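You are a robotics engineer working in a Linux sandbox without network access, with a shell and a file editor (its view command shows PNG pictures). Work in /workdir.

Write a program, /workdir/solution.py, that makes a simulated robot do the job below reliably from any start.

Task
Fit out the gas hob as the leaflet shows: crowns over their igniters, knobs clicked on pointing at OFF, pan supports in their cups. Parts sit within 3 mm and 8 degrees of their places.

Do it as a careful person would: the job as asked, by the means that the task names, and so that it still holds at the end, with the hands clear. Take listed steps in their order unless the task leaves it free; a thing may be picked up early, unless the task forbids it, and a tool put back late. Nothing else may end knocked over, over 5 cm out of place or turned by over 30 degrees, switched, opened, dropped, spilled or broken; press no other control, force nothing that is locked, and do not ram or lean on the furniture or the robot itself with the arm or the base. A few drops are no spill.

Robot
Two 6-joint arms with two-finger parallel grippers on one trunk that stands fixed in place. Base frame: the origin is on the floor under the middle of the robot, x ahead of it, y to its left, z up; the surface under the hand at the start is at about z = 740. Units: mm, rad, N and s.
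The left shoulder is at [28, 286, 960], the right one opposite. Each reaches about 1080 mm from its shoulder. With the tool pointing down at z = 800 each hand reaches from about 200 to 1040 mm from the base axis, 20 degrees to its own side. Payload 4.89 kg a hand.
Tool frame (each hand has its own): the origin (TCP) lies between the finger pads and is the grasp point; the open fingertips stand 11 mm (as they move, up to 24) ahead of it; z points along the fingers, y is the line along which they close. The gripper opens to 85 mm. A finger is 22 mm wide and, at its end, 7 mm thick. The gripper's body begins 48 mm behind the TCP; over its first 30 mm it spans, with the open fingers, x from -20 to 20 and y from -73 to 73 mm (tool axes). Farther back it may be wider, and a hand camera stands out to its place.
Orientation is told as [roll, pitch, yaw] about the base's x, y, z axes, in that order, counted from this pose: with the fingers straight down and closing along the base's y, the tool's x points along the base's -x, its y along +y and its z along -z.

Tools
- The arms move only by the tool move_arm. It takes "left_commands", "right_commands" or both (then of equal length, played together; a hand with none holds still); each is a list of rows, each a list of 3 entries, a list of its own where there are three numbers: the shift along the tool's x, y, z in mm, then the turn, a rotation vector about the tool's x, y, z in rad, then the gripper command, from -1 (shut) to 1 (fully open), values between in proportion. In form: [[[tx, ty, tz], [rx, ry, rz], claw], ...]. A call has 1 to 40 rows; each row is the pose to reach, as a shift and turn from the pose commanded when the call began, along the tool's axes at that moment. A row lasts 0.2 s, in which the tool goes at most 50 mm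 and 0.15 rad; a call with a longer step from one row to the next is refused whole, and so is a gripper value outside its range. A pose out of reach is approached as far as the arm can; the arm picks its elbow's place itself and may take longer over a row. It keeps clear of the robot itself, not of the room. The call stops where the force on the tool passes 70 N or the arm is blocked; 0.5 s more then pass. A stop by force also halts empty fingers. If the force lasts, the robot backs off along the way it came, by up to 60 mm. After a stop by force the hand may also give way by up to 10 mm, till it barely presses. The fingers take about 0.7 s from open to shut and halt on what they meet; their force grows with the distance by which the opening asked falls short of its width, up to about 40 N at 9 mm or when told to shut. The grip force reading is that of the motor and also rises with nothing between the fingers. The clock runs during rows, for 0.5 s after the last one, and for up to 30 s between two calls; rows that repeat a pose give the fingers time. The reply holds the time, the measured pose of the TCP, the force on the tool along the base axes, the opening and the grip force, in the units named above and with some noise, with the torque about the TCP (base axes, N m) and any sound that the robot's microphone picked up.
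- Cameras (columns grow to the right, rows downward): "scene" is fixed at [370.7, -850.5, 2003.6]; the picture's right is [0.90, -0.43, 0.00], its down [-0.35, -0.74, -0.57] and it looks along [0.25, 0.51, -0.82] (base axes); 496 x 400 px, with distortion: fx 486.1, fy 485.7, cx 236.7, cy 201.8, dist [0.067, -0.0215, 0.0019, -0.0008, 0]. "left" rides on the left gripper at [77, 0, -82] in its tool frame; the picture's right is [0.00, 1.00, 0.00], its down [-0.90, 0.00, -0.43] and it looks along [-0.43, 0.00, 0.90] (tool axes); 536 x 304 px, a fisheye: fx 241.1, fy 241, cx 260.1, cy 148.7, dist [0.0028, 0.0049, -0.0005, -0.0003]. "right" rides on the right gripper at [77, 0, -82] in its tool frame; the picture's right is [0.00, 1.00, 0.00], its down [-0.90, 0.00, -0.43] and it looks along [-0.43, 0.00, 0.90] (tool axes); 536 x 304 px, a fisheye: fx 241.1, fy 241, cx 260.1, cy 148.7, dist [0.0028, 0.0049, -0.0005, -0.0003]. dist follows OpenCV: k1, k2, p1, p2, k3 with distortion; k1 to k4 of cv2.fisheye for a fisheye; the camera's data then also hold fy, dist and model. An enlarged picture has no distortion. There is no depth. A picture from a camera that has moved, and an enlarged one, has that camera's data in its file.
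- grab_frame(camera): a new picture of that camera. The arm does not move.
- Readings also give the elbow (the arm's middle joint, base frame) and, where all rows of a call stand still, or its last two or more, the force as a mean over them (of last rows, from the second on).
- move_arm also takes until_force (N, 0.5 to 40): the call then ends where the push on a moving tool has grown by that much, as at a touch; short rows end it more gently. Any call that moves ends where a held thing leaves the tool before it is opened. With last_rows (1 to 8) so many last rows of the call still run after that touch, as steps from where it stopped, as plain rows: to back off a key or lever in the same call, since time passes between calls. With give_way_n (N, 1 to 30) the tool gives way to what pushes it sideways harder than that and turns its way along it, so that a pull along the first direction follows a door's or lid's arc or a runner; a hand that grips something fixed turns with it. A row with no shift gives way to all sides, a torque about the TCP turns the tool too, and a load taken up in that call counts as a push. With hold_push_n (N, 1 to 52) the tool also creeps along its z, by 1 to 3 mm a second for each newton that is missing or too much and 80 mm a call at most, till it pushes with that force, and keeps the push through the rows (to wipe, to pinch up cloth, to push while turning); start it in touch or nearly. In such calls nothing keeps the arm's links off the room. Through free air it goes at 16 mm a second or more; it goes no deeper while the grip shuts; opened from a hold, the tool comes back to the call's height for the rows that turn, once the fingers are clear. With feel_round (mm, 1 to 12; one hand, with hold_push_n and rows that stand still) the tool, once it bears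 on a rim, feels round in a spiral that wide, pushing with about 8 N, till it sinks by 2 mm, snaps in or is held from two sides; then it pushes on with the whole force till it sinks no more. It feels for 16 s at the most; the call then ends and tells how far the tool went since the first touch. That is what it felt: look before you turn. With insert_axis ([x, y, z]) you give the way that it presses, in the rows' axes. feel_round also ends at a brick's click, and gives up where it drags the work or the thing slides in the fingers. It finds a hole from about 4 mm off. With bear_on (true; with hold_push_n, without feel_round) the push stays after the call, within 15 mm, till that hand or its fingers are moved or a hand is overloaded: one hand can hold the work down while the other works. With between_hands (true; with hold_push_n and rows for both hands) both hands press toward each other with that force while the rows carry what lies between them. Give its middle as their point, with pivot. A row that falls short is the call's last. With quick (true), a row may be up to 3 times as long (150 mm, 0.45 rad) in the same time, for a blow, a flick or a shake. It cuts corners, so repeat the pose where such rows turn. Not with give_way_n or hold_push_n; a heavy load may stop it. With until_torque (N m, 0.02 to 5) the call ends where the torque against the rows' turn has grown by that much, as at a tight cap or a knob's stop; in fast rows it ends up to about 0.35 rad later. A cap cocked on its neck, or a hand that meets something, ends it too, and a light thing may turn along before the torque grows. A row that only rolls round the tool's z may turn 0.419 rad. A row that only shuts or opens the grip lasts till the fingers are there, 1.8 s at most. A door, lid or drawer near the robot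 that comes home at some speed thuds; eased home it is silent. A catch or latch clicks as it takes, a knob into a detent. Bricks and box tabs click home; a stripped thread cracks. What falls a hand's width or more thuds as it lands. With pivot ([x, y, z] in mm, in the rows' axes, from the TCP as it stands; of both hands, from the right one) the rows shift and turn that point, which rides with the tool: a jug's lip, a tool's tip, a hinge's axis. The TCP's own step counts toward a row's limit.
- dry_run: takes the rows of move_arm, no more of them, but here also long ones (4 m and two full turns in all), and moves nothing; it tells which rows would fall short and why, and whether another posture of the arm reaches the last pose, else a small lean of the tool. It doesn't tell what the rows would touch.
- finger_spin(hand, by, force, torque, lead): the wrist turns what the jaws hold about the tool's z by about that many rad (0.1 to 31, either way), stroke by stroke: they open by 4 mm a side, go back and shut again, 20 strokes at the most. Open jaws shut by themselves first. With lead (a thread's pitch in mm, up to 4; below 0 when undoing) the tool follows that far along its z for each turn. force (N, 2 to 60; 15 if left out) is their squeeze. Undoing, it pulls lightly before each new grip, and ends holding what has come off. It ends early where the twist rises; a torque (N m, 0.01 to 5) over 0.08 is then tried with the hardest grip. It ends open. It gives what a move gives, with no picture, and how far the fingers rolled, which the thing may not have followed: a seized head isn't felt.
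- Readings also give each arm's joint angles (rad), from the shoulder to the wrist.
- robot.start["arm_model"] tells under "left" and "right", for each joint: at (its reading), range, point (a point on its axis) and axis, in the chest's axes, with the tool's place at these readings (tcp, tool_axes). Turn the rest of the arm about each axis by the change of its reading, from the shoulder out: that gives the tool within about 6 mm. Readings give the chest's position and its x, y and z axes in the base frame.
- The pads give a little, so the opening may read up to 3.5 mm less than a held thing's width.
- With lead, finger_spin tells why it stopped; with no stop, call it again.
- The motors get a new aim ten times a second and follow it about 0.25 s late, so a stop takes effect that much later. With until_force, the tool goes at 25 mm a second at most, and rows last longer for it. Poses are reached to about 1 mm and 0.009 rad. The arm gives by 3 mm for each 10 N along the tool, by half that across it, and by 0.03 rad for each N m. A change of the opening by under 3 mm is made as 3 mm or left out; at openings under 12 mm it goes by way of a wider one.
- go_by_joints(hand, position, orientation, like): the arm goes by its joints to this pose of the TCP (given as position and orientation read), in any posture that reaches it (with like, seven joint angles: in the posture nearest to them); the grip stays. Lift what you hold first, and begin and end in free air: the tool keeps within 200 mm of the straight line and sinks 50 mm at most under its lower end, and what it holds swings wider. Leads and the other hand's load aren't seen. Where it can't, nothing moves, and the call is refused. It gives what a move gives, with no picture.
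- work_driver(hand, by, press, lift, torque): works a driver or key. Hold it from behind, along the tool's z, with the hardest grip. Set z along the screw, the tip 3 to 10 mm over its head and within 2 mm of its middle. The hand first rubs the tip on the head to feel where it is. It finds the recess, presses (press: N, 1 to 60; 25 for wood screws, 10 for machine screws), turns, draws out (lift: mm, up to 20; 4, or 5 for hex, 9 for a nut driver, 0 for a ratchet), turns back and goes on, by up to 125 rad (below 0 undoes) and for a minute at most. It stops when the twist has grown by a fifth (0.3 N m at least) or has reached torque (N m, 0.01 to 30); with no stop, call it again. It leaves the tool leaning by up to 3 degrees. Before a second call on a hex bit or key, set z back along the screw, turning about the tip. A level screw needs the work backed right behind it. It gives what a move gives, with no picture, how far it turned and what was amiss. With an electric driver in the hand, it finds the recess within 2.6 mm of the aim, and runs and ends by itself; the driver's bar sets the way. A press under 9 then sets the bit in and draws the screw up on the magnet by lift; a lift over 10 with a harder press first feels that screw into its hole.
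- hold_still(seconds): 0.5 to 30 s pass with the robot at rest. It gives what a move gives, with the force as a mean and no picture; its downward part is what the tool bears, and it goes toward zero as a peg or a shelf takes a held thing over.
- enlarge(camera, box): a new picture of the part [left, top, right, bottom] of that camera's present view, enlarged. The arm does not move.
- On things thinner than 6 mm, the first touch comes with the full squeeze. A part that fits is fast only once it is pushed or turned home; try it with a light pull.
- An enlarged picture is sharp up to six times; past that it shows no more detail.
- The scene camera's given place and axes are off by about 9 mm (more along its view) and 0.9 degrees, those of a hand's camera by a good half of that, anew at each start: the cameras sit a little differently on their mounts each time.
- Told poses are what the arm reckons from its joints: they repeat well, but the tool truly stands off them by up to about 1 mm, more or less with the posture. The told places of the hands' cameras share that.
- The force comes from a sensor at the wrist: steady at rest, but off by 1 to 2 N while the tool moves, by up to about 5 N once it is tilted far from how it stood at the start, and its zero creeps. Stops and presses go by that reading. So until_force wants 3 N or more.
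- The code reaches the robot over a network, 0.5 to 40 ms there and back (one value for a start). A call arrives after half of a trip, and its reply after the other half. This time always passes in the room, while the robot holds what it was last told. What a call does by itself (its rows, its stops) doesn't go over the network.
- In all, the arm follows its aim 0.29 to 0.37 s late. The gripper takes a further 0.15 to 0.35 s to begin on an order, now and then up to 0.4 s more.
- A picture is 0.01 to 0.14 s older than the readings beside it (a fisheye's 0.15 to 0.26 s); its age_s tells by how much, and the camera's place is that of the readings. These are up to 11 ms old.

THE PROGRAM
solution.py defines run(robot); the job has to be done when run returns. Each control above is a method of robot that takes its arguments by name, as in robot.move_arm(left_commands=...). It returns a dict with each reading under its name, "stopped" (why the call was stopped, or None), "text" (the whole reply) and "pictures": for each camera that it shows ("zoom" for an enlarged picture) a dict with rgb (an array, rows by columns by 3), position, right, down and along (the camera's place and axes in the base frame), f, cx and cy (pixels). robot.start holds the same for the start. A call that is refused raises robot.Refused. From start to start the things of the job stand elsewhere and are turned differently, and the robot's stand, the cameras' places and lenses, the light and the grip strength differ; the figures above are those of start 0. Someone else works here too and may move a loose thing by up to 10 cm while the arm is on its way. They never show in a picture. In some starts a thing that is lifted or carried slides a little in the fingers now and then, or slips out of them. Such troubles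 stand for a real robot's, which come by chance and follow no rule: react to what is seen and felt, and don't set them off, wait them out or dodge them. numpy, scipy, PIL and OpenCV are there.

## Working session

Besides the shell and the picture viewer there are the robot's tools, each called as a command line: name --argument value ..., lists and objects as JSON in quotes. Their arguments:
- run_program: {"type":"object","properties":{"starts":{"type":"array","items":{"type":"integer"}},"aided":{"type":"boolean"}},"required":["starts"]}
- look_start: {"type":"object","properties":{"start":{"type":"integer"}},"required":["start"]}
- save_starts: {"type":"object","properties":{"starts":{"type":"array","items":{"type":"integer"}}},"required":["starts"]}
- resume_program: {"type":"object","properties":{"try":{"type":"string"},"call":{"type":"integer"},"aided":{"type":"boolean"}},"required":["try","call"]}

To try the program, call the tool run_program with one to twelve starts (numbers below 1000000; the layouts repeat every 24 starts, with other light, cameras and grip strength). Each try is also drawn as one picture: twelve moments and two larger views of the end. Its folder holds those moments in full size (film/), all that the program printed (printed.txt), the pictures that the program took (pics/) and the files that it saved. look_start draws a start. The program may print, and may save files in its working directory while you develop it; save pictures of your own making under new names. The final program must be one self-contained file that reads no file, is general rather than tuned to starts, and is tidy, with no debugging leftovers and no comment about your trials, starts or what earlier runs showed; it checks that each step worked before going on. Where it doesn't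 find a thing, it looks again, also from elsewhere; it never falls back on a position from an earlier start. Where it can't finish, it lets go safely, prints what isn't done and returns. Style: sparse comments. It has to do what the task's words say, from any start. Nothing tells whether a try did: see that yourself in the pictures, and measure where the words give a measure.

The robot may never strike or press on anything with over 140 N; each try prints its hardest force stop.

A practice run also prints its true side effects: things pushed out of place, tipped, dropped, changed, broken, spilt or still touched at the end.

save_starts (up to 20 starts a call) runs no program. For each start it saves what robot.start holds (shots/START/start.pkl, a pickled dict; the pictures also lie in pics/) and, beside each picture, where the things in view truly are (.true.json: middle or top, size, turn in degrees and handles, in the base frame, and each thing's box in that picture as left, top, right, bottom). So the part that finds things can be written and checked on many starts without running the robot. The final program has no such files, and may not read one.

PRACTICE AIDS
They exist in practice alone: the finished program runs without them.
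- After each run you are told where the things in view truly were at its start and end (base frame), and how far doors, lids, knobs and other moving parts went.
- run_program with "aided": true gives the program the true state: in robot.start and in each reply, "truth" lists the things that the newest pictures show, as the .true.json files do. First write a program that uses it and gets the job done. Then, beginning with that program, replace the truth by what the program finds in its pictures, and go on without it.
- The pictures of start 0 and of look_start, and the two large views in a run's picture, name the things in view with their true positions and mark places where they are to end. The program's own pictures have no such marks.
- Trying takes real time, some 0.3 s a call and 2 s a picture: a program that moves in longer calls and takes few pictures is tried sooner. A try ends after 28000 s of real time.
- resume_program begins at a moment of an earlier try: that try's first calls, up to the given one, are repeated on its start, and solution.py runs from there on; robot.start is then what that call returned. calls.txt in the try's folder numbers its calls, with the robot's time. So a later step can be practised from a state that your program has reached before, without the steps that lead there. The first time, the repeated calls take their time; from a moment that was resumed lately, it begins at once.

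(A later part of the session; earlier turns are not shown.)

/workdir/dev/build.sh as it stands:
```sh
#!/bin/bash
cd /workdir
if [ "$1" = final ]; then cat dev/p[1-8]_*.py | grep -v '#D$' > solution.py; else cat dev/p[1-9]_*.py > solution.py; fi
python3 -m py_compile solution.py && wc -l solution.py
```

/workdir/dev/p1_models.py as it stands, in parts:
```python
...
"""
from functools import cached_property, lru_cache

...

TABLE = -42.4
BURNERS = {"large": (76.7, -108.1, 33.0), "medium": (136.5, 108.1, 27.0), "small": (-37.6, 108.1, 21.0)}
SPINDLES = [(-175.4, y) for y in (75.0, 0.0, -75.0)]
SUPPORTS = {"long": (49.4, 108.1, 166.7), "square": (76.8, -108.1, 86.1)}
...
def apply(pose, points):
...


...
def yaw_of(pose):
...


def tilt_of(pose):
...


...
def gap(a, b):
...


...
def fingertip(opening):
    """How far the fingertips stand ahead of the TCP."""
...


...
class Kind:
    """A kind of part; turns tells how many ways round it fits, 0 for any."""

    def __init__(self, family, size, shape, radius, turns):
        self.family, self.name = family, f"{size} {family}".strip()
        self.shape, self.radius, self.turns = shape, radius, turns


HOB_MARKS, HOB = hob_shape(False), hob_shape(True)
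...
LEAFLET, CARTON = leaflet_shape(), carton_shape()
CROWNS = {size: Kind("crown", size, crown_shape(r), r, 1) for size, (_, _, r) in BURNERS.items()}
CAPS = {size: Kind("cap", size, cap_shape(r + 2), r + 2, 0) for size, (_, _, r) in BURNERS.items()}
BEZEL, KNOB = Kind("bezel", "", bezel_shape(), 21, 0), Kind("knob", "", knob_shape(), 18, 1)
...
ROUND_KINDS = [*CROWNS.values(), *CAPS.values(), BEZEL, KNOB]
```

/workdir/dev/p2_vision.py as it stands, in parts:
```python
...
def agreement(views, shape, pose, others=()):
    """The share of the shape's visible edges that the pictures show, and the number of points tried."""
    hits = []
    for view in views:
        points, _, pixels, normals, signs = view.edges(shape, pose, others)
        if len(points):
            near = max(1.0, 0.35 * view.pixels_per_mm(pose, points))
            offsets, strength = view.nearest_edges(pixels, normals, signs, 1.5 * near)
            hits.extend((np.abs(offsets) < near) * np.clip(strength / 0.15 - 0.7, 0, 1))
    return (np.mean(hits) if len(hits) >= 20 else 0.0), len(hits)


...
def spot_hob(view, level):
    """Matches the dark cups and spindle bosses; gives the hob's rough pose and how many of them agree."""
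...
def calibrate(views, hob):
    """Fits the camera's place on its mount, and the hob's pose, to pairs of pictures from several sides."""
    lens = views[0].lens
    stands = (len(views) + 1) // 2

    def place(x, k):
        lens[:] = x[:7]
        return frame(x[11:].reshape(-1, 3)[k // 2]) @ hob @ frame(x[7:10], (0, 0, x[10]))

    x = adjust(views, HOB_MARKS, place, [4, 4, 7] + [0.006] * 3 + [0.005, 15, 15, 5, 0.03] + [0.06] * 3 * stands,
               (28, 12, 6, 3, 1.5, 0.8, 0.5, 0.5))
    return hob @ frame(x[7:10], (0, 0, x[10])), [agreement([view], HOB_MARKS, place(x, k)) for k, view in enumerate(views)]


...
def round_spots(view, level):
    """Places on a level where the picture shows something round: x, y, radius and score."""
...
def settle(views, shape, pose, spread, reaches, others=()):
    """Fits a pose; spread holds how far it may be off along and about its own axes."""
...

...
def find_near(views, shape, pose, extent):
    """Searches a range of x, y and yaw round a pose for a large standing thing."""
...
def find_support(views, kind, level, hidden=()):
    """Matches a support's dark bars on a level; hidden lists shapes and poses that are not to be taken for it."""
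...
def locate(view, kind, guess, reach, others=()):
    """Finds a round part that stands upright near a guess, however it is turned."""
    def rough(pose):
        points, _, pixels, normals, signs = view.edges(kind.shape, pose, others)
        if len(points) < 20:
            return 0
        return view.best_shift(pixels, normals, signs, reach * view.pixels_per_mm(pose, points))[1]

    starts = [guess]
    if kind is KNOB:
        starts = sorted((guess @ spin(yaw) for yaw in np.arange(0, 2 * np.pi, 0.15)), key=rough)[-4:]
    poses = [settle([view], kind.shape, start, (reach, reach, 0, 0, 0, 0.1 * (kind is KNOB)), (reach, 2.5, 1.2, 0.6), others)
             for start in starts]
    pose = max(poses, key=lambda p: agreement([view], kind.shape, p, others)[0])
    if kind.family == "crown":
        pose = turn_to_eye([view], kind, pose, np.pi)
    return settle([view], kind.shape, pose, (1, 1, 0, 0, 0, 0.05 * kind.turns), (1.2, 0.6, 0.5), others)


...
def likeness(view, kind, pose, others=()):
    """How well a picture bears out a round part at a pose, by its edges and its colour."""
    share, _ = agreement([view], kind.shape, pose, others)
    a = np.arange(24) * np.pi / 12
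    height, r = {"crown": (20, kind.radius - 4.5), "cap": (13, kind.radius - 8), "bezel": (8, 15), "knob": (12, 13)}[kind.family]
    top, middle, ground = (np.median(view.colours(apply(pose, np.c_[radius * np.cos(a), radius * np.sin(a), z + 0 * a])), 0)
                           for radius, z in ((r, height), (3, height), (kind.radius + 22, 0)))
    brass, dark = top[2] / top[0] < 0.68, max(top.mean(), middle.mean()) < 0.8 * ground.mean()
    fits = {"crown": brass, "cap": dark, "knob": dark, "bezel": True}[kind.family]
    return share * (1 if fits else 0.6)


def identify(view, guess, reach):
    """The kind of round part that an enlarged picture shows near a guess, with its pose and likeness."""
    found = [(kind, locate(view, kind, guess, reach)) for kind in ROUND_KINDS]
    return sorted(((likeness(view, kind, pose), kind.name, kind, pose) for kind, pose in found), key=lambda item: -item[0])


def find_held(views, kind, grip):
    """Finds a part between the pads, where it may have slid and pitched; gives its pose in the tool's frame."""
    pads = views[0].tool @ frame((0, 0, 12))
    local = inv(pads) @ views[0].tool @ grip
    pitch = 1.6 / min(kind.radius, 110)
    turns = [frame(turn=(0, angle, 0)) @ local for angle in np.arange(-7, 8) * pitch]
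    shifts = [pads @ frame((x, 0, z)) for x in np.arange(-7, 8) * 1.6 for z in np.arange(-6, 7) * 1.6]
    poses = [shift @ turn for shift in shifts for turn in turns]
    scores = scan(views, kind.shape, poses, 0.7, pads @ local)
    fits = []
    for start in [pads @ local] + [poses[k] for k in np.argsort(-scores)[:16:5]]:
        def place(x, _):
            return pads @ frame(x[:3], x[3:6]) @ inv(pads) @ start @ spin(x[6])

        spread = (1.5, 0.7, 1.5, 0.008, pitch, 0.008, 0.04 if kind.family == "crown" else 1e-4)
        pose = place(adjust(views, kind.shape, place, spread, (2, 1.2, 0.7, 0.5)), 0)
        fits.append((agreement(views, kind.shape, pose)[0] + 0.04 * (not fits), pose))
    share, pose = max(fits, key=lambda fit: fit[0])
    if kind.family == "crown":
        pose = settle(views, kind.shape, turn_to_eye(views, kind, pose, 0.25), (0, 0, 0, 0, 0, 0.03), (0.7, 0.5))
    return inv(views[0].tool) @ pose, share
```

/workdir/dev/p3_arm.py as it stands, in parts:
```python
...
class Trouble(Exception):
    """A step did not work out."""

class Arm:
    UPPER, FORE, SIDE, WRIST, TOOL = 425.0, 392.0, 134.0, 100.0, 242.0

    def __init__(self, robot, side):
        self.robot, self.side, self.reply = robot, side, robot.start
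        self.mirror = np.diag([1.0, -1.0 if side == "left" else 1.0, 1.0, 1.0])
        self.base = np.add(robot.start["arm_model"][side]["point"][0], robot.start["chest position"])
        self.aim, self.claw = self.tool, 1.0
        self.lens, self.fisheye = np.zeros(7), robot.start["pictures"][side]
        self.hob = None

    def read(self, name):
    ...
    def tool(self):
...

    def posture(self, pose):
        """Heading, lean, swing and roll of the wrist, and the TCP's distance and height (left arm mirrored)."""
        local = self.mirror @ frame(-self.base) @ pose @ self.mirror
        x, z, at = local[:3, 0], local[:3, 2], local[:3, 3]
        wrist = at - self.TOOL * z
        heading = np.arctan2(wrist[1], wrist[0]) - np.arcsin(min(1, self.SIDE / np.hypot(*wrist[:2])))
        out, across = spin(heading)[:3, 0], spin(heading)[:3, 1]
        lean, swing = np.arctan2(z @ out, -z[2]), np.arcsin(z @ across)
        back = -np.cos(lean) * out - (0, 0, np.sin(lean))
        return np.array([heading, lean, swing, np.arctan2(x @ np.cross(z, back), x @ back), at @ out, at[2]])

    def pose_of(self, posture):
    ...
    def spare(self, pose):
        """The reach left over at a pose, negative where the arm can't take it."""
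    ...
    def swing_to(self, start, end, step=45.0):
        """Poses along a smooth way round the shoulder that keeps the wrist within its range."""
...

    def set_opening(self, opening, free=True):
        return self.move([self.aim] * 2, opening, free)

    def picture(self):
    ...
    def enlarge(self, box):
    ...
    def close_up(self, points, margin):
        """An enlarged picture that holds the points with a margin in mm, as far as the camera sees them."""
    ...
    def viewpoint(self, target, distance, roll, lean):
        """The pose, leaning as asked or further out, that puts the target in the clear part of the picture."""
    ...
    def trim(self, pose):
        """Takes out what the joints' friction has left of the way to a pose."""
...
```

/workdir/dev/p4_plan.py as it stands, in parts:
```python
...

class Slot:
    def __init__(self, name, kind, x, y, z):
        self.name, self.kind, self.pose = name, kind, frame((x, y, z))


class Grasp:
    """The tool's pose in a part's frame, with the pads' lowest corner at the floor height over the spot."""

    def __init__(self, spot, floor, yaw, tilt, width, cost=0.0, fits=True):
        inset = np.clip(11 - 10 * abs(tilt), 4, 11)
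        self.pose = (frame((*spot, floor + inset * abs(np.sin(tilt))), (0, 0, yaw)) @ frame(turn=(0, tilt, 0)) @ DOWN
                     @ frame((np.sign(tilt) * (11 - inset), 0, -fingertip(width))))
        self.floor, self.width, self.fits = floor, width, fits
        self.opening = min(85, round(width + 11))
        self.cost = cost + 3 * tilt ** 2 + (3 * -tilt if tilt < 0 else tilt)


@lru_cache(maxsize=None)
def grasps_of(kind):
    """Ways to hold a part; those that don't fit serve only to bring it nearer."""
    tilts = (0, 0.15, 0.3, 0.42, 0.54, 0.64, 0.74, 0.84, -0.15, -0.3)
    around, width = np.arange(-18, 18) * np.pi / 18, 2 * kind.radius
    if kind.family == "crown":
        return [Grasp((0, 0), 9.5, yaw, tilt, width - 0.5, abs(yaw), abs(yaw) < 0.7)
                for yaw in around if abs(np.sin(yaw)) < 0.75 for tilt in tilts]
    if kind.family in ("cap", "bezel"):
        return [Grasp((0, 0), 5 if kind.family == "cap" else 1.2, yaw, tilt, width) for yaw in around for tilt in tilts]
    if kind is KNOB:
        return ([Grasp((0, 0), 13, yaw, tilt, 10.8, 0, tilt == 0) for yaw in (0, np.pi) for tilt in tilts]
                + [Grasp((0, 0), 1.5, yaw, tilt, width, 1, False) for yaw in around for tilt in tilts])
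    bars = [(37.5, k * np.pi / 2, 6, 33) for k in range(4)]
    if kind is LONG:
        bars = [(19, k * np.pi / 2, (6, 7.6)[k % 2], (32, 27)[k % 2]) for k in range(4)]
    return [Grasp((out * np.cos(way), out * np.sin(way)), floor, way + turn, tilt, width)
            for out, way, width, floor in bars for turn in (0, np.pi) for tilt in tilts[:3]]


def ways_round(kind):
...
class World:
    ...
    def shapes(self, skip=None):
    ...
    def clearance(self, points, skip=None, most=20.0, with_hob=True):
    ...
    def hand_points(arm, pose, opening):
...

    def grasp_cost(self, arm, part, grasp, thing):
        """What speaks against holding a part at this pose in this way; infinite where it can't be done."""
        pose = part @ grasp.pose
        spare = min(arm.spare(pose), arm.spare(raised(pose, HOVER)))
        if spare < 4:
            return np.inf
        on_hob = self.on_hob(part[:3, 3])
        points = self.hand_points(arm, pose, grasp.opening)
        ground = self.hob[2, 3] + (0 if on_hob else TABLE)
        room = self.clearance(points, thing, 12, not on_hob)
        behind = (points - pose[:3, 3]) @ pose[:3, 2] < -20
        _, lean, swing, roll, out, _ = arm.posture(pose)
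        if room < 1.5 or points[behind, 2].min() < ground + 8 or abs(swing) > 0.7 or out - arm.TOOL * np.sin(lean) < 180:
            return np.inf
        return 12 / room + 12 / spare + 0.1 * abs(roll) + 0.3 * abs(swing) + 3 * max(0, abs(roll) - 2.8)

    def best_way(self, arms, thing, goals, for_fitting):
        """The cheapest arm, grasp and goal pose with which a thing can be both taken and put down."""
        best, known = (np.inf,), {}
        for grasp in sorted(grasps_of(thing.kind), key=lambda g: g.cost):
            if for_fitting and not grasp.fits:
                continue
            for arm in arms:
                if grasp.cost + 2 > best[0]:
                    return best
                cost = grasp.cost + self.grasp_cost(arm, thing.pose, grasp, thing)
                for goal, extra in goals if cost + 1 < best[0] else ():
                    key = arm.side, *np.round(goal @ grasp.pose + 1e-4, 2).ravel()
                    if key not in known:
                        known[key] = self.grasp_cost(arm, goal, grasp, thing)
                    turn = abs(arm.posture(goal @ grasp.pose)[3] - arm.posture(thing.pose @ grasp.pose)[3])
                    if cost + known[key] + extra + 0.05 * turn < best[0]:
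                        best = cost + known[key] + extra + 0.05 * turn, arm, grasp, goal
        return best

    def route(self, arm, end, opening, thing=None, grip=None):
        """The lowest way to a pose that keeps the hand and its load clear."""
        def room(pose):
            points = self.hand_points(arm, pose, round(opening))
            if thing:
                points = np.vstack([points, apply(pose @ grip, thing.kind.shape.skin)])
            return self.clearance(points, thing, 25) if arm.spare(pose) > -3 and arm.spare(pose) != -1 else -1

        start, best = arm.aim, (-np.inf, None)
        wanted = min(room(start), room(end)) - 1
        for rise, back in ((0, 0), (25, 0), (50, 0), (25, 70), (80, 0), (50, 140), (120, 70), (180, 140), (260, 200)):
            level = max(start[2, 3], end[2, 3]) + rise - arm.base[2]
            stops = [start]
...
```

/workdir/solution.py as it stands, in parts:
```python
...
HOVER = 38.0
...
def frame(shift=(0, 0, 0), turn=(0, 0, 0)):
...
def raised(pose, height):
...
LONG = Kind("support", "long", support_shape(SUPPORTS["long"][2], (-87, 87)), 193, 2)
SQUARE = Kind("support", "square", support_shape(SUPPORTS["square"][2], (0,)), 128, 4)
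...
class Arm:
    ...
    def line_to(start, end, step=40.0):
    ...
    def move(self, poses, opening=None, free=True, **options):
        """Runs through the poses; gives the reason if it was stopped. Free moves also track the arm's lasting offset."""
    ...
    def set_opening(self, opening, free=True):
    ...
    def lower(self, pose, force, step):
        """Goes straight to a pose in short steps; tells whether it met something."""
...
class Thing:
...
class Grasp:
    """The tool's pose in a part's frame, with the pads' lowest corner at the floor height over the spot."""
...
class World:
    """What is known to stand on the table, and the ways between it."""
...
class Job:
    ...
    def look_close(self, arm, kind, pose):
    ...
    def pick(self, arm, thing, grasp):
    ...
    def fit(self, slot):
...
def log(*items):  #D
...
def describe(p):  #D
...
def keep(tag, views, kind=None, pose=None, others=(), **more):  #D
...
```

```bash
cd /workdir; cat > dev/x1.py <<'EOF'

def run(robot):
    job = Job(robot) if "arm_model" in robot.start else None
    print(robot.start.keys())
    R, L = job.arms
    L.lens[:] = [-4.16122, 4.5767, 2.72638, 0.00298, -0.00325, -0.00361, -0.00353]
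    R.lens[:] = [0.7635, 0.32754, 11.58872, -0.00129, -0.00252, 0.00281, -0.00017]
    R.hob = frame((715.27, 14.68, 783.08)); L.hob = frame((714.01, 14.39, 782.18), (0, 0, -0.001))
    w = job.world = World(L.hob)
    long, square = Thing(LONG, frame((629.9, 403.2, 739.3), (0, 0, 0.008))), Thing(SQUARE, frame((573.4, -338.4, 740.3), (0, 0, 1.549)))
    w.things = [long, square]
    job.active = L
    def trial(arm, thing, grasp, name):
        try:
            job.pick(arm, thing, grasp)
        except Trouble as t:
            log(name, t, arm.opening)
            grip = inv(arm.tool) @ thing.pose
            job.held = thing, grip
            arm.move(arm.line_to(arm.aim, raised(arm.tool, HOVER), 10))
        g0 = g = job.held[1]
        for wait in (0, 3, 10, 15):
            if wait: robot.hold_still(seconds=wait)
            views = job.look_close(arm, thing.kind, None)
            g, sh = find_held(views, thing.kind, g)
            log(name, wait, describe(inv(g0) @ g), sh, arm.opening)
        keep("held", views, thing.kind, views[0].tool @ g)
        target = thing.pose @ inv(g)
        arm.move(arm.line_to(arm.aim, raised(target, 6), 5), free=False)
        arm.lower(raised(target, -2), 5, 1.5)
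        job.held = None
        arm.set_opening(arm.opening + 13, False)
        arm.move(arm.line_to(arm.aim, raised(arm.tool, HOVER), 10))
    trial(L, long, Grasp((-19, 0), 32, 0, 0, 6), "long finger")
    trial(L, long, Grasp((0, 0), 26, np.pi / 4, 0, 31.5), "long diagonal")
    trial(R, square, Grasp((0, 37.5), 33, -np.pi / 2, 0, 6), "square 33")
    trial(R, square, Grasp((0, 37.5), 29, np.pi / 2, 0, 6), "square 29 reversed")
    trial(R, square, Grasp((0, 38.5), 31, -np.pi / 2, 0.4, 6), "square tilted")
EOF
cat dev/p[1-9]_*.py dev/x1.py > solution.py
```

```text
(no output)
```

resume_program --try "008_start0" --call 296 --aided true

```text
start 0: the program crashed; ended at 524 s after 0 calls; force stops 0; side effects: none; picture: runs/009_start0/film.png
truly, at the start (base frame, mm): small burner crown middle [748.0, -269.0, 750.0], turned -154.0 degrees; small burner cap middle [867.0, -317.0, 747.0], turned -68.0 degrees; medium burner crown middle [729.0, -361.0, 750.0], turned 98.0 degrees; medium burner cap middle [1021.0, -440.0, 747.0], turned -167.0 degrees; large burner crown middle [570.0, -496.0, 750.0], turned 23.0 degrees; large burner cap middle [895.0, -519.0, 747.0], turned 106.0 degrees; knob bezel middle [974.0, -335.0, 744.0], turned 141.0 degrees; knob bezel middle [852.0, -393.0, 744.0], turned 30.0 degrees; knob bezel middle [739.0, -475.0, 744.0], turned -112.0 degrees; long pan support middle [631.0, 403.0, 763.0], turned -90.0 degrees; square pan support middle [574.0, -338.0, 763.0], turned -91.0 degrees; hob knob middle [1057.0, 338.0, 754.0], turned 169.0 degrees; hob knob middle [866.0, 382.0, 754.0], turned -102.0 degrees; hob knob middle [917.0, 536.0, 754.0], turned -46.0 degrees
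truly, at the end (base frame, mm): small burner crown middle [670.0, 122.0, 793.0], turned -90.0 degrees; small burner cap middle [677.0, 122.0, 803.0], turned -27.0 degrees; medium burner crown middle [845.0, 122.0, 793.0], turned -90.0 degrees; medium burner cap middle [852.0, 122.0, 803.0], turned -127.0 degrees; large burner crown middle [785.0, -94.0, 793.0], turned -90.0 degrees; large burner cap middle [942.0, -453.0, 747.0], turned 107.0 degrees; knob bezel middle [540.0, -60.0, 786.0], turned 162.0 degrees; knob bezel middle [540.0, 15.0, 786.0], turned 70.0 degrees; knob bezel middle [540.0, 90.0, 786.0], turned -60.0 degrees; long pan support middle [631.0, 403.0, 763.0], turned -90.0 degrees; square pan support middle [574.0, -338.0, 763.0], turned -91.0 degrees; hob knob middle [1057.0, 338.0, 754.0], turned 169.0 degrees; hob knob middle [540.0, 90.0, 808.0], turned -90.0 degrees; hob knob middle [540.0, 15.0, 808.0], turned -90.0 degrees
Traceback (most recent call last):
  File "solution.py", line 1283, in run
    job = Job(robot) if "arm_model" in robot.start else None
          ~~~^^^^^^^
  File "solution.py", line 1041, in __init__
    self.arms = [Arm(robot, side) for side in ("right", "left")]
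                 ~~~^^^^^^^^^^^^^
  File "solution.py", line 749, in __init__
    self.lens, self.fisheye = np.zeros(7), robot.start["pictures"][side]
                                           ~~~~~~~~~~~~~~~~~~~~~~~^^^^^^
KeyError: 'right'
```

```bash
cd /workdir; sed -i 's/np.zeros(7), robot.start\["pictures"\]\[side\]/np.zeros(7), robot.grab_frame(camera=side)["pictures"][side]/' dev/p3_arm.py; sed -i '/robot.start.keys/d' dev/x1.py; cat dev/p[1-9]_*.py dev/x1.py > solution.py
```

```text
(no output)
```

resume_program --try "008_start0" --call 296 --aided true

```text
start 0: the program ran to its end; ended at 797 s after 134 calls; force stops 0; side effects: none; picture: runs/010_start0/film.png
truly, at the start (base frame, mm): small burner crown middle [748.0, -269.0, 750.0], turned -154.0 degrees; small burner cap middle [867.0, -317.0, 747.0], turned -68.0 degrees; medium burner crown middle [729.0, -361.0, 750.0], turned 98.0 degrees; medium burner cap middle [1021.0, -440.0, 747.0], turned -167.0 degrees; large burner crown middle [570.0, -496.0, 750.0], turned 23.0 degrees; large burner cap middle [895.0, -519.0, 747.0], turned 106.0 degrees; knob bezel middle [974.0, -335.0, 744.0], turned 141.0 degrees; knob bezel middle [852.0, -393.0, 744.0], turned 30.0 degrees; knob bezel middle [739.0, -475.0, 744.0], turned -112.0 degrees; long pan support middle [631.0, 403.0, 763.0], turned -90.0 degrees; square pan support middle [574.0, -338.0, 763.0], turned -91.0 degrees; hob knob middle [1057.0, 338.0, 754.0], turned 169.0 degrees; hob knob middle [866.0, 382.0, 754.0], turned -102.0 degrees; hob knob middle [917.0, 536.0, 754.0], turned -46.0 degrees
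truly, at the end (base frame, mm): small burner crown middle [670.0, 122.0, 793.0], turned -90.0 degrees; small burner cap middle [677.0, 122.0, 803.0], turned -27.0 degrees; medium burner crown middle [845.0, 122.0, 793.0], turned -90.0 degrees; medium burner cap middle [852.0, 122.0, 803.0], turned -127.0 degrees; large burner crown middle [785.0, -94.0, 793.0], turned -90.0 degrees; large burner cap middle [942.0, -453.0, 747.0], turned 107.0 degrees; knob bezel middle [540.0, -60.0, 786.0], turned 162.0 degrees; knob bezel middle [540.0, 15.0, 786.0], turned 70.0 degrees; knob bezel middle [540.0, 90.0, 786.0], turned -60.0 degrees; long pan support middle [631.0, 405.0, 763.0], turned -89.0 degrees; square pan support middle [574.0, -340.0, 763.0], turned -92.0 degrees; hob knob middle [1057.0, 338.0, 754.0], turned 169.0 degrees; hob knob middle [540.0, 90.0, 808.0], turned -90.0 degrees; hob knob middle [540.0, 15.0, 808.0], turned -90.0 degrees
```

```bash
cd /workdir; grep -v '^   #' runs/010_start0/log.txt | grep -v '^at' | cut -c1-200
```

```text
sight long support [-0.16 -0.04 -0.20 | -0.0 -0.0 0.0] 0.96 504
shut 5.9 6 39.4 [ 0.4 -0.7  0.5] [0.76 0.2  0.19]
lift None 5.9 [ 0.  -0.5 -8.5] [ 0.04  0.17 -0.02]
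long finger 0 [1.21 0.10 0.87 | -0.0 -0.2 -0.0] 0.912 5.9
long finger 3 [1.21 0.17 0.94 | -0.0 -0.3 -0.0] 0.924 5.9
long finger 10 [1.20 0.20 0.93 | 0.0 -0.2 -0.0] 0.924 5.9
long finger 15 [1.18 0.22 0.91 | 0.1 -0.2 -0.1] 0.921 5.9
sight long support [0.46 0.83 0.26 | -0.0 -0.0 -0.1] 0.91 480
shut 31.6 31.5 39.8 [1.  0.6 1. ] [ 0.51  0.31 -0.18]
lift None 31.6 [ 0.1 -0.1 -8.8] [0.02 0.   0.  ]
long diagonal 0 [0.15 -0.09 0.61 | 0.1 -0.2 -0.8] 0.953 31.6
long diagonal 3 [0.18 -0.09 0.60 | 0.1 -0.2 -0.9] 0.929 31.6
long diagonal 10 [0.17 -0.08 0.60 | 0.0 -0.2 -0.9] 0.932 31.6
long diagonal 15 [0.17 -0.08 0.59 | 0.0 -0.2 -0.9] 0.939 31.6
sight square support [0.11 0.01 -0.20 | -0.0 0.0 0.1] 0.89 420
shut 5.9 6 38.9 [-0.7  0.4  0.7] [0.2  0.31 0.09]
lift None 5.9 [ 0.   0.7 -5.6] [-0.11  0.2   0.  ]
square 33 0 [0.20 0.08 -0.24 | 0.0 0.1 -0.1] 0.924 5.9
square 33 3 [0.26 0.08 -0.24 | 0.0 0.1 -0.2] 0.936 5.9
square 33 10 [0.26 0.08 -0.25 | 0.1 0.1 -0.2] 0.932 5.9
square 33 15 [0.26 0.06 -0.25 | 0.1 0.1 -0.2] 0.928 5.9
sight square support [-0.93 -0.57 0.09 | 0.0 -0.0 -0.2] 0.9 413
shut 5.9 6 39.1 [-0.8  1.1  0. ] [ 0.34 -0.39  0.4 ]
lift None 5.9 [ 0.2 -0.1 -5.7] [0.02 0.21 0.  ]
square 29 reversed 0 [-0.20 -0.56 -0.36 | 0.1 -0.1 0.1] 0.942 5.9
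square 29 reversed 3 [-0.15 -0.58 -0.41 | 0.1 -0.2 0.2] 0.938 5.9
square 29 reversed 10 [-0.08 -0.56 -0.44 | 0.1 -0.3 0.2] 0.949 5.9
square 29 reversed 15 [-0.05 -0.52 -0.48 | 0.1 -0.3 0.2] 0.945 5.9
sight square support [0.05 0.50 0.12 | -0.0 0.0 0.2] 0.88 347
shut 5.9 6 39.4 [ 0.3 -0.5 -1.2] [0.45 0.27 0.08]
lift None 5.9 [ 0.7 -0.7 -7. ] [ 0.08  0.38 -0.05]
square tilted 0 [0.31 -0.31 -0.07 | -0.1 -0.0 -0.2] 1.028 5.9
square tilted 3 [0.28 -0.32 -0.09 | -0.1 -0.0 -0.2] 1.028 5.9
square tilted 10 [0.19 -0.31 -0.12 | -0.0 0.0 -0.3] 1.028 5.9
square tilted 15 [0.17 -0.29 -0.14 | 0.0 0.1 -0.3] 1.028 5.9
```

```bash
cd /workdir; python3 - <<'EOF'
s=open("dev/p2_vision.py").read()
a=s.index("def identify("); b=s.index("def find_held")
s=s[:a]+'''def identify(view, guess, reach):
    """The likeness, kind and pose of the round part that an enlarged picture shows best near a guess."""
    poses = {kind: locate(view, kind, guess, reach) for kind in ROUND_KINDS}
    return max(((likeness(view, kind, pose), kind, pose) for kind, pose in poses.items()), key=lambda item: item[0])


'''+s[b:]
s=s.replace("[0.005, 15, 15, 5, 0.03]","[0.005, 15, 15, 10, 0.03]")
s=s.replace("[agreement([view], HOB_MARKS, place(x, k)) for k, view in enumerate(views)]","[agreement([view], HOB_MARKS, place(x, k)) for k, view in enumerate(views)]")
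s=s.replace('''"""The share of the shape's visible edges that the pictures show, and the number of points tried."""''','''"""The share of the shape's visible edges that the pictures show."""''')
s=s.replace("return (np.mean(hits) if len(hits) >= 20 else 0.0), len(hits)","return float(np.mean(hits)) if len(hits) >= 20 else 0.0")
s=s.replace("agreement([view], kind.shape, p, others)[0]","agreement([view], kind.shape, p, others)").replace("share, _ = agreement(","share = agreement(").replace("agreement(views, kind.shape, pose)[0]","agreement(views, kind.shape, pose)")
open("dev/p2_vision.py","w").write(s)

s=open("dev/p4_plan.py").read()
s=s.replace('''class Slot:
    def __init__(self, name, kind, x, y, z):
        self.name, self.kind, self.pose = name, kind, frame((x, y, z))
''','''class Slot:
    """A place on the hob. Its part engages from entry mm above it; fingertips find ground at that height of the part."""

    def __init__(self, name, kind, place, entry, ground, after=()):
        self.name, self.kind, self.pose = name, kind, frame(place)
        self.entry, self.ground, self.after = entry, ground, after


def leaflet_order():
    knobs = dict(zip(("left", "middle", "right"), SPINDLES))
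    crowns = [Slot(f"{size} crown", CROWNS[size], (x, y, 1), 15, 7) for size, (x, y, _) in BURNERS.items()]
    caps = [Slot(f"{size} cap", CAPS[size], (x, y, 13), 8, -5, [crown]) for crown, (size, (x, y, _)) in zip(crowns, BURNERS.items())]
    bezels = [Slot(f"{side} bezel", BEZEL, (x, y, 0), 12, 0) for side, (x, y) in knobs.items()]
    knobs = [Slot(f"{side} knob", KNOB, (x, y, 12), 13, -4, [bezel]) for bezel, (side, (x, y)) in zip(bezels, knobs.items())]
    supports = [Slot(LONG.name, LONG, (*SUPPORTS["long"][:2], 0), 6, 0, caps[1:]),
                Slot(SQUARE.name, SQUARE, (*SUPPORTS["square"][:2], 0), 6, 27, caps[:1])]
    return crowns + caps + bezels + knobs + supports
''')
s=s.replace('Grasp((0, 0), 13, yaw, tilt, 10.8, 0, tilt == 0)','Grasp((0, 0), 13, yaw, tilt, 12, 0, tilt == 0)')
s=s.replace('''    def grasp_cost(self, arm, part, grasp, thing):
        """What speaks against holding a part at this pose in this way; infinite where it can't be done."""
        pose = part @ grasp.pose
''','''    def hand_cost(self, arm, pose, opening, thing):
        """What speaks against having the hand round a thing at this pose; infinite where it can't be done."""
''')
s=s.replace("on_hob = self.on_hob(part[:3, 3])\n        points = self.hand_points(arm, pose, grasp.opening)","on_hob = self.on_hob(apply(pose, (0, 0, 20)))\n        points = self.hand_points(arm, pose, opening)")
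s=s.replace("self.grasp_cost(arm, thing.pose, grasp, thing)","self.hand_cost(arm, thing.pose @ grasp.pose, grasp.opening, thing)")
s=s.replace("self.grasp_cost(arm, goal, grasp, thing)","self.hand_cost(arm, goal @ grasp.pose, grasp.opening, thing)")
s=s.replace('''    def route(self''','''    def spare_places(self, thing):
        """Free poses on the bare plate or beside the hob, where a thing can be put down for a new grip."""
        spots = [(-75, y, 0) for y in (-110, -160, -60)] if thing.kind in ROUND_KINDS else []
        spots += [(x, side * y, TABLE) for x in (-130, -30, 70) for y in (350, 450) for side in (-1, 1)]
        places = []
        for spot in spots:
            for yaw in np.arange(-6, 6) * np.pi / 6:
                pose = self.hob @ frame(spot, (0, 0, yaw))
                if self.clearance(apply(pose, thing.kind.shape.skin), thing, 16, spot[2] < 0) > 15:
                    places.append((pose, 0.1 * abs(yaw) + 4 * (spot[2] < 0)))
        return places

    def route(self''')
open("dev/p4_plan.py","w").write(s)
s=open("dev/p1_models.py").read()
s=s.replace("TABLE = -42.4\n","PLATE_LEVEL, TABLE = 782.0, -42.4\n")
open("dev/p1_models.py","w").write(s)
EOF
cat > dev/p5_job.py <<'EOF'


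# ---------------------------------------------------------------- the job

class Job:
    SIDE_VIEWS = ((-140, 450, 0, -0.25), (80, 450, 0, -0.25), (220, 370, 0, -0.1), (320, 450, -2.9, 0.25))
    MORE_VIEWS = ((-200, 350, 1.2, 0), (-30, 330, -1.2, 0), (-30, 560, 1.2, 0), (180, 540, -2.9, 0.1), (130, 330, -2.9, 0.2),
                  (370, 350, -2.9, 0.4), (-120, 110, 0, -0.25), (110, 110, 0, -0.25))

    def __init__(self, robot):
        self.arms = [Arm(robot, side) for side in ("right", "left")]
        self.slots = leaflet_order()
        self.world = self.active = self.held = self.grip = None
        self.last_seen = {}

    # ------------------------------------------------------------ moving

    def go(self, arm, pose, opening=None):
        path = self.world.route(arm, pose, max(arm.opening, opening or 0), self.held, self.grip)
        stop = arm.move(path, opening)
        if stop:
            raise Trouble(f"the arm was stopped on its way ({stop})")

    def park(self, arm):
        self.go(arm, arm.pose_of([-0.65, 0, 0, 0, 400, 90]), 85)

    def travel(self, arm, pose, opening=None):
        if self.active is not arm:
            self.active = next(other for other in self.arms if other is not arm)
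            self.park(self.active)
            self.active = arm
        self.go(arm, pose, opening)

    def look_at(self, target, distance, roll, lean, arms=None):
        """Brings the best placed arm's camera over a target and gives that arm, if any can do it."""
        options = []
        for arm in arms or self.arms:
            pose = arm.viewpoint(target, distance, roll, lean)
            if pose is not None and self.world.clearance(self.world.hand_points(arm, pose, 85)) > 15:
                heading, leaning = arm.posture(pose)[:2]
                options.append((leaning + 0.1 * abs(heading) + 0.1 * (arm is not self.active), arm, pose))
        if not options:
            return None
        _, arm, pose = min(options, key=lambda option: option[0])
        self.travel(arm, pose, 85)
        return arm

    # ------------------------------------------------------------ finding

    def find_hob(self):
        for heading in (None, 0.5, 0.1, -0.3):
            sightings = []
            for arm in self.arms:
                if heading is not None:
                    arm.move(arm.swing_to(arm.aim, arm.pose_of([heading * 0.7, -0.2, 0, 0, 480, 150])))
                view = arm.picture()
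                sightings += [spot_hob(view, PLATE_LEVEL + rise) for rise in ((0,) if heading is None else (0, -40, 40))]
            pose, marks = max(sightings, key=lambda sighting: sighting[1])
            if marks >= 6:
                self.world = World(pose)
                return
        raise Trouble("the hob was not found")

    def learn_camera(self, arm):
        for aside in (0, 25, -25):
            views = []
            for x, y, distance, roll, lean in ((-130, 0, 330, 0, -0.25), (-150, 0, 210, 0, 0.35), (-140, 0, 230, -1.4, 0),
                                               (-150, 0, 210, -2.9, 0.5), (-150, 0, 210, -2.9, -0.1), (-140, 0, 230, 1.4, 0.1),
                                               (80, -30 * arm.mirror[1, 1], 330, 0, -0.1)):
                if self.look_at(apply(self.world.hob, (x, y + aside, 0)), distance, roll, lean, [arm]):
                    views += [arm.enlarge((110, 10, 280, 180)), arm.enlarge((240, 10, 410, 180))]
            hob, shares = calibrate(views, self.world.hob) if views else (None, [])
            log(arm.side, "lens", arm.lens * [1, 1, 1, 1e3, 1e3, 1e3, 1e3], hob[:3, 3], yaw_of(hob), np.array(shares))  #D
            if sum(share > 0.7 for share in shares) >= 8:
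                self.world.hob = arm.hob = hob
                return
            arm.lens[:] = 0
        raise Trouble(f"the {arm.side} camera could not be matched to the hob")

    def name_spots(self, arm, view, least):
        """Takes a close look at each round thing in a picture that isn't known yet."""
        world = self.world
        for on_hob in (False, True)[:1 + bool(self.last_seen)]:
            level = arm.hob[2, 3] + (0 if on_hob else TABLE)
            for x, y, _, score in round_spots(view, level + 10):
                guess = frame((x, y, level))
                steep = np.hypot(*(view.pose[:2, 3] - (x, y))) < 0.85 * (view.pose[2, 3] - level)
                known = any(thing.kind in ROUND_KINDS and norm(thing.pose[:2, 3] - (x, y)) < thing.kind.radius + 10
                            for thing in world.things)
                if score > least and steep and not known and world.on_hob(guess[:3, 3], 0 if on_hob else 10) == on_hob:
                    close = arm.close_up((x, y, level + 10), 60)
                    share, kind, pose = identify(close, guess, 10)
                    keep("spot", close, kind, pose, guess=guess)  #D
                    log("spot", round(x), round(y), score, kind.name, share, pose[:3, 3], round(np.degrees(yaw_of(pose))))  #D
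                    if share > kind.usual * 0.75:
                        world.things.append(Thing(kind, pose))

    def name_support(self, views, kind):
        world = self.world
        known = [(thing.kind.shape, thing.pose) for thing in world.things if thing.kind not in ROUND_KINDS]
        for level in world.hob[2, 3] + np.array([TABLE, 0])[:1 + (kind in self.last_seen)]:
            score, pose = find_support(views, kind, level, known)
            if score > 0.4:
                pose = settle(views, kind.shape, pose, (5, 5, 2, 0.02, 0.02, 0.04), (6, 3, 2, 1, 1))
                share = agreement(views, kind.shape, pose)
                log(kind.name, score, share, describe(pose))  #D
                if share > 0.62:
                    world.things.append(Thing(kind, pose))
                    return

    def look_over(self, target, roll, lean, least=0.42):
        arm = self.look_at(target, 350, roll, lean)
        if not arm:
            return []
        view = arm.picture()
        keep("survey", view)  #D
        self.name_spots(arm, view, least)
        return [view]

    def survey(self):
        world, views, far = self.world, [], []
        for side in (1, -1):
            for x, y, roll, lean in self.SIDE_VIEWS:
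                views += self.look_over(apply(world.hob, (x, side * y, TABLE)), roll, lean)
            far += views[-1:]
        for shape, seen, middle, extent in ((LEAFLET, far, (335, 0), (56, 168, 0.24)), (CARTON, far[:1], (385, 470), (64, 96, 0.32))):
            pose, score = find_near(seen, shape, world.hob @ frame((*middle, TABLE)), extent)
            log("fixture", (inv(world.hob) @ pose)[:2, 3], yaw_of(pose), score)  #D
            world.fixtures.append((shape, pose))
        for kind in (LONG, SQUARE):
            self.name_support(views, kind)

    def loose(self, kind):
        return [thing for thing in self.world.things if thing.kind is kind and not thing.slot]

    def search(self, kind):
        """Looks from more and more places, the nearest to where it was last seen first, for a part of this kind."""
        hob, views = self.world.hob, []
        places = [(apply(hob, (x, side * y, TABLE)), roll, lean)
                  for side in (1, -1) for x, y, roll, lean in self.SIDE_VIEWS + self.MORE_VIEWS]
        if kind in self.last_seen:
            near = np.r_[self.last_seen[kind][:2], hob[2, 3] + TABLE]
            places.sort(key=lambda place: norm(place[0] - near))
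            places[:0] = [(near, 0, -0.25), (near, -2.9, 0.2)]
        self.last_seen.setdefault(kind, hob[:3, 3])
        for count, place in enumerate(places):
            views += self.look_over(*place, 0.42 if count < 2 else 0.36)
            if kind not in ROUND_KINDS and len(views) > 1:
                self.name_support(views[-4:], kind)
            if self.loose(kind):
                return
        raise Missing(f"no {kind.name} was found")

    def lose(self, thing, place):
        self.world.things.remove(thing)
        self.last_seen[thing.kind] = place

    def look_close(self, arm, kind, pose):
        if kind in ROUND_KINDS:
            return [arm.close_up(apply(pose, (0, 0, 10)), kind.radius + 22)]
        return [arm.picture(), arm.close_up(arm.tool[:3, 3], 70)]

    def sight(self, arm, thing, free):
        """Measures a thing where it is thought to be; with free, also its height and tilt."""
        kind, others = thing.kind, self.world.shapes(thing)
        views = self.look_close(arm, kind, thing.pose)
        spread = (4, 4, 2 if free else 0.7, 0.05 * free, 0.05 * free, 0.04 * bool(kind.turns))
        poses = [settle(views, kind.shape, thing.pose, spread, (reach, 2, 1, 0.5, 0.5), others) for reach in (2.5, 8)]
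        share, pose = max(((agreement(views, kind.shape, pose, others), pose) for pose in poses), key=lambda fit: fit[0])
        keep("sight", views, kind, pose, others=others)  #D
        log("sight", kind.name, describe(inv(thing.pose) @ pose), share)  #D
        if share < 0.6 * kind.usual:
            self.lose(thing, thing.pose[:3, 3])
            raise Trouble(f"the {kind.name} is not where it should be")
        thing.pose = pose

    # ------------------------------------------------------------ handling

    def pick(self, arm, thing, grasp):
        self.travel(arm, raised(thing.pose @ grasp.pose, HOVER), grasp.opening)
        self.sight(arm, thing, tilt_of(thing.pose) > 0.03)
        target = thing.pose @ grasp.pose
        arm.move(arm.line_to(arm.aim, raised(target, HOVER)))
        if arm.lower(raised(target, 3), 6, 5):
            self.lose(thing, thing.pose[:3, 3])
            raise Trouble(f"a finger met something beside the {thing.kind.name}")
        if grasp.floor < 3:
            above = grasp.floor + (fingertip(grasp.width) - fingertip(grasp.opening)) * -target[2, 2]
            met = arm.lower(raised(target, -above - 3), 3, 0.8)
            log("touch", met, (arm.tool - target)[:3, 3], "expected", -above)  #D
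            target = raised(target, arm.tool[2, 3] - target[2, 3] + above)
        arm.move(arm.line_to(arm.aim, target, 3), free=False)
        arm.set_opening(0)
        log("shut", arm.opening, grasp.width, arm.read("grasp_force"), arm.read("ft_force"), (arm.tool - target)[:3, 3])  #D
        if not -4.5 < arm.opening - grasp.width < 2.5:
            self.lose(thing, thing.pose[:3, 3])
            raise Trouble(f"the {thing.kind.name} is not between the fingers")
        self.held, self.grip, arm.holding = thing, inv(arm.tool) @ thing.pose, arm.opening
        self.rise(arm)

    def rise(self, arm):
        top = raised(arm.aim, HOVER)
        while arm.spare(top) < 0 and gap(top, arm.aim)[0] < 90:
            top = top @ frame((0, 0, -5))
        stop = arm.move(arm.line_to(arm.aim, top, 10))
        if stop:
            raise Trouble(f"lifting was stopped ({stop})")

    def let_go(self, arm):
        self.held = None
        arm.set_opening(min(85, arm.opening + 12))
        self.rise(arm)

    def line_up(self, arm, goal):
        """Brings the held part over a goal on the hob and gives the tool's pose that will put it there."""
        thing, world = self.held, self.world
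        for _ in range(4):
            self.travel(arm, raised(arm.hob @ goal @ inv(self.grip), HOVER))
            views = self.look_close(arm, thing.kind, arm.tool @ self.grip)
            grip, share = find_held(views, thing.kind, self.grip)
            keep("held", views, thing.kind, views[0].tool @ grip)  #D
            log("held", describe(inv(self.grip) @ grip), share, arm.opening)  #D
            if not arm.holds():
                raise Trouble(f"the {thing.kind.name} has left the fingers")
            slid, self.grip = gap(grip, self.grip)[0], grip
            if share > 0.7 * thing.kind.usual and slid < 6:
                others = [(thing.kind.shape, views[0].tool @ grip)] + world.shapes(thing)[1:]
                hob = settle(views, HOB, arm.hob, (0.8, 0.8, 0.3, 0, 0, 0), (2, 1, 0.5), others)
                log("target", describe(inv(arm.hob) @ hob), agreement(views, HOB, hob, others))  #D
                return hob @ goal @ inv(grip)
        raise Trouble(f"the {thing.kind.name} sits askew in the fingers")

    def fingers_below(self, arm, height):
        """How far the fingertips reach below a height of the held part."""
        corners = [(x, 0, fingertip(arm.opening)) for x in (-11, 11)]
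        return max(0, height - apply(inv(self.grip), corners)[:, 2].min())

    def insert(self, arm, slot, goal):
        for attempt in range(4):
            target = self.line_up(arm, goal)
            blocked = self.fingers_below(arm, slot.ground)
            if blocked > 4.5 or self.world.hand_cost(arm, raised(target, blocked), round(arm.opening + 12), self.held) == np.inf:
                raise Trouble(f"the {slot.kind.name} needs a new grip")
            arm.move(arm.line_to(arm.aim, raised(target, HOVER)))
            if not arm.lower(raised(target, slot.entry + 3), 5, 5):
                arm.trim(raised(target, slot.entry + 3))
                log("trim", (arm.tool - target)[:3, 3], arm.read("ft_force"))  #D
                for force in (4, 7):
                    arm.lower(raised(target, -4), force, 1.2)
                    left = arm.tool[2, 3] - target[2, 3]
                    log("down", (arm.tool - target)[:3, 3], arm.read("ft_force"), blocked, arm.reply["stopped"])  #D
                    if slot.kind is KNOB and left < 4:
                        if self.click_on(arm):
                            return
                        break
                    if left < 1.5 + (blocked + 1.5) * (blocked > 0) and arm.holds():
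                        return
            if not arm.holds():
                raise Trouble(f"the {slot.kind.name} has left the fingers")
            self.rise(arm)
        raise Trouble(f"the {slot.kind.name} does not go into its place")

    def click_on(self, arm):
        down = arm.aim[:3, :3].T @ (0, 0, -1)
        for push in (20, 32, 42, 52):
            arm.move([arm.aim] * 7, free=False, hold_push_n=push, insert_axis=down.tolist())
            arm.aim = arm.tool
            log("push", push, arm.tool[:3, 3], arm.read("ft_force"), arm.heard())  #D
            if "snap" in arm.heard() or "click" in arm.heard():
                return True
        return False

    def set_down(self, arm, goal):
        thing = self.held
        target = self.line_up(arm, goal)
        arm.lower(raised(target, 10), 5, 5)
        arm.lower(raised(target, -4), 4, 1.2)
        log("set down", (arm.tool - target)[:3, 3])  #D
        thing.pose = arm.hob @ goal
        self.let_go(arm)

    def is_seated(self, hob, slot, pose):
        errors = [inv(hob @ slot.pose @ turn) @ pose for turn in ways_round(slot.kind)]
        error = min(errors, key=lambda e: abs(yaw_of(e)))
        turn = abs(yaw_of(error)) * bool(slot.kind.turns)
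        log("seated?", describe(error))  #D
        return norm(error[:2, 3]) < 2.4 and abs(error[2, 3]) < 2.4 and max(tilt_of(error), turn) < min(0.09, 3 / slot.kind.radius + 0.005)

    def fit_once(self, slot):
        """Takes one step towards filling a slot: fits a part, or brings one to where it can be gripped for that."""
        world = self.world
        if not self.loose(slot.kind):
            self.search(slot.kind)
        goals = [(world.hob @ slot.pose @ turn, 0) for turn in ways_round(slot.kind)]
        things = sorted(self.loose(slot.kind), key=lambda thing: (not world.on_hob(thing.pose[:3, 3]), thing.pose[0, 3]))
        for thing, direct in ((thing, direct) for thing in things for direct in (True, False)):
            _, *way = world.best_way(self.arms, thing, goals if direct else world.spare_places(thing), direct)
            if way:
                break
        else:
            for thing in things:
                self.lose(thing, thing.pose[:3, 3])
            raise Trouble(f"the {slot.kind.name} can't be gripped where it lies")
        arm, grasp, goal = way
        log("==", slot.name, arm.side, direct, thing.pose[:2, 3], arm.posture(thing.pose @ grasp.pose)[1:4], arm.posture(goal @ grasp.pose)[1:4], "t", arm.reply["time"])  #D
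        self.pick(arm, thing, grasp)
        goal = inv(world.hob) @ goal
        if not direct:
            self.set_down(arm, goal)
            return
        self.insert(arm, slot, goal)
        thing.pose = arm.hob @ goal
        self.let_go(arm)
        self.sight(arm, thing, True)
        if not self.is_seated(arm.hob, slot, thing.pose):
            raise Trouble(f"the {slot.kind.name} does not sit right")
        thing.slot, thing.pose = slot, arm.hob @ goal

    def recover(self):
        """Ends with empty hands in free air, putting down whatever is still held."""
        arm, thing = self.active, self.held
        for _ in range(3):
            try:
                if self.held and arm.holds():
                    places = self.world.spare_places(thing) + [(thing.pose, 3)] * (tilt_of(thing.pose) < 0.03)
                    costs = [extra + self.world.hand_cost(arm, pose @ inv(self.grip), round(arm.opening + 12), thing) for pose, extra in places]
                    if min(costs, default=np.inf) < np.inf:
                        self.set_down(arm, inv(self.world.hob) @ places[np.argmin(costs)][0])
                        return
                break
            except Trouble as trouble:
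                log("TROUBLE in recovery", trouble)  #D
        if self.held:
            if arm.holds():
                arm.lower(raised(arm.aim, -250), 4, 3)
            self.lose(thing, arm.tool[:3, 3])
        with suppress(Trouble):
            self.let_go(arm)

    def filled(self, slot):
        return any(thing.slot is slot for thing in self.world.things)

    def fill(self, slot):
        for _ in range(10):
            if self.filled(slot) or not all(map(self.filled, slot.after)):
                return
            try:
                self.fit_once(slot)
            except Trouble as trouble:
                log("TROUBLE", trouble, "t", self.active.reply["time"], self.active.tool[:3, 3], self.active.opening, self.active.heard())  #D
                self.recover()
                if isinstance(trouble, Missing):
                    return

    def run(self):
        try:
            self.find_hob()
            for arm in self.arms:
                self.learn_camera(arm)
            self.survey()
            for slot in self.slots:
                self.fill(slot)
            for arm in self.arms:
                self.park(arm)
        except Trouble as trouble:
            print(f"Stopped: {trouble}.")
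        undone = [slot.name for slot in self.slots if not (self.world and self.filled(slot))]
        print(f"Not fitted: {', '.join(undone)}." if undone else "The hob is fitted out.")


def run(robot):
    Job(robot).run()
EOF
python3 - <<'EOF'
s=open("/workdir/dev/p3_arm.py").read()
s=s.replace('''class Arm:''','''class Missing(Trouble):
    """A part is nowhere to be seen."""


class Arm:''')
s=s.replace("        self.hob = None\n","        self.hob, self.holding = None, 0.0\n")
s=s.replace('''    def posture(self, pose):''','''    def holds(self):
        return self.opening > max(0.5 * self.holding, self.holding - 10)

    def heard(self):
        return self.reply["text"].partition("heard:")[2].split("\\n")[0]

    def posture(self, pose):''')
s=s.replace('''    def set_opening(self, opening, free=True):
        return self.move([self.aim] * 2, opening, free)''','''    def set_opening(self, opening):
        self.move([self.aim] * 2, opening, free=False)''')
open("/workdir/dev/p3_arm.py","w").write(s)
s=open("/workdir/dev/p1_models.py").read()
s=s.replace("from functools import","from contextlib import suppress\nfrom functools import")
s=s.replace('''    """A kind of part; turns tells how many ways round it fits, 0 for any."""''','''    """A kind of part; turns tells how many ways round it fits (0: any), usual the share of its edges that shows."""''')
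s=s.replace('''        self.shape, self.radius, self.turns = shape, radius, turns
''','''        self.shape, self.radius, self.turns = shape, radius, turns
        self.usual = 0.68 if family == "crown" else 0.88
''')
open("/workdir/dev/p1_models.py","w").write(s)
EOF
dev/build.sh
```

```text
1453 solution.py
```

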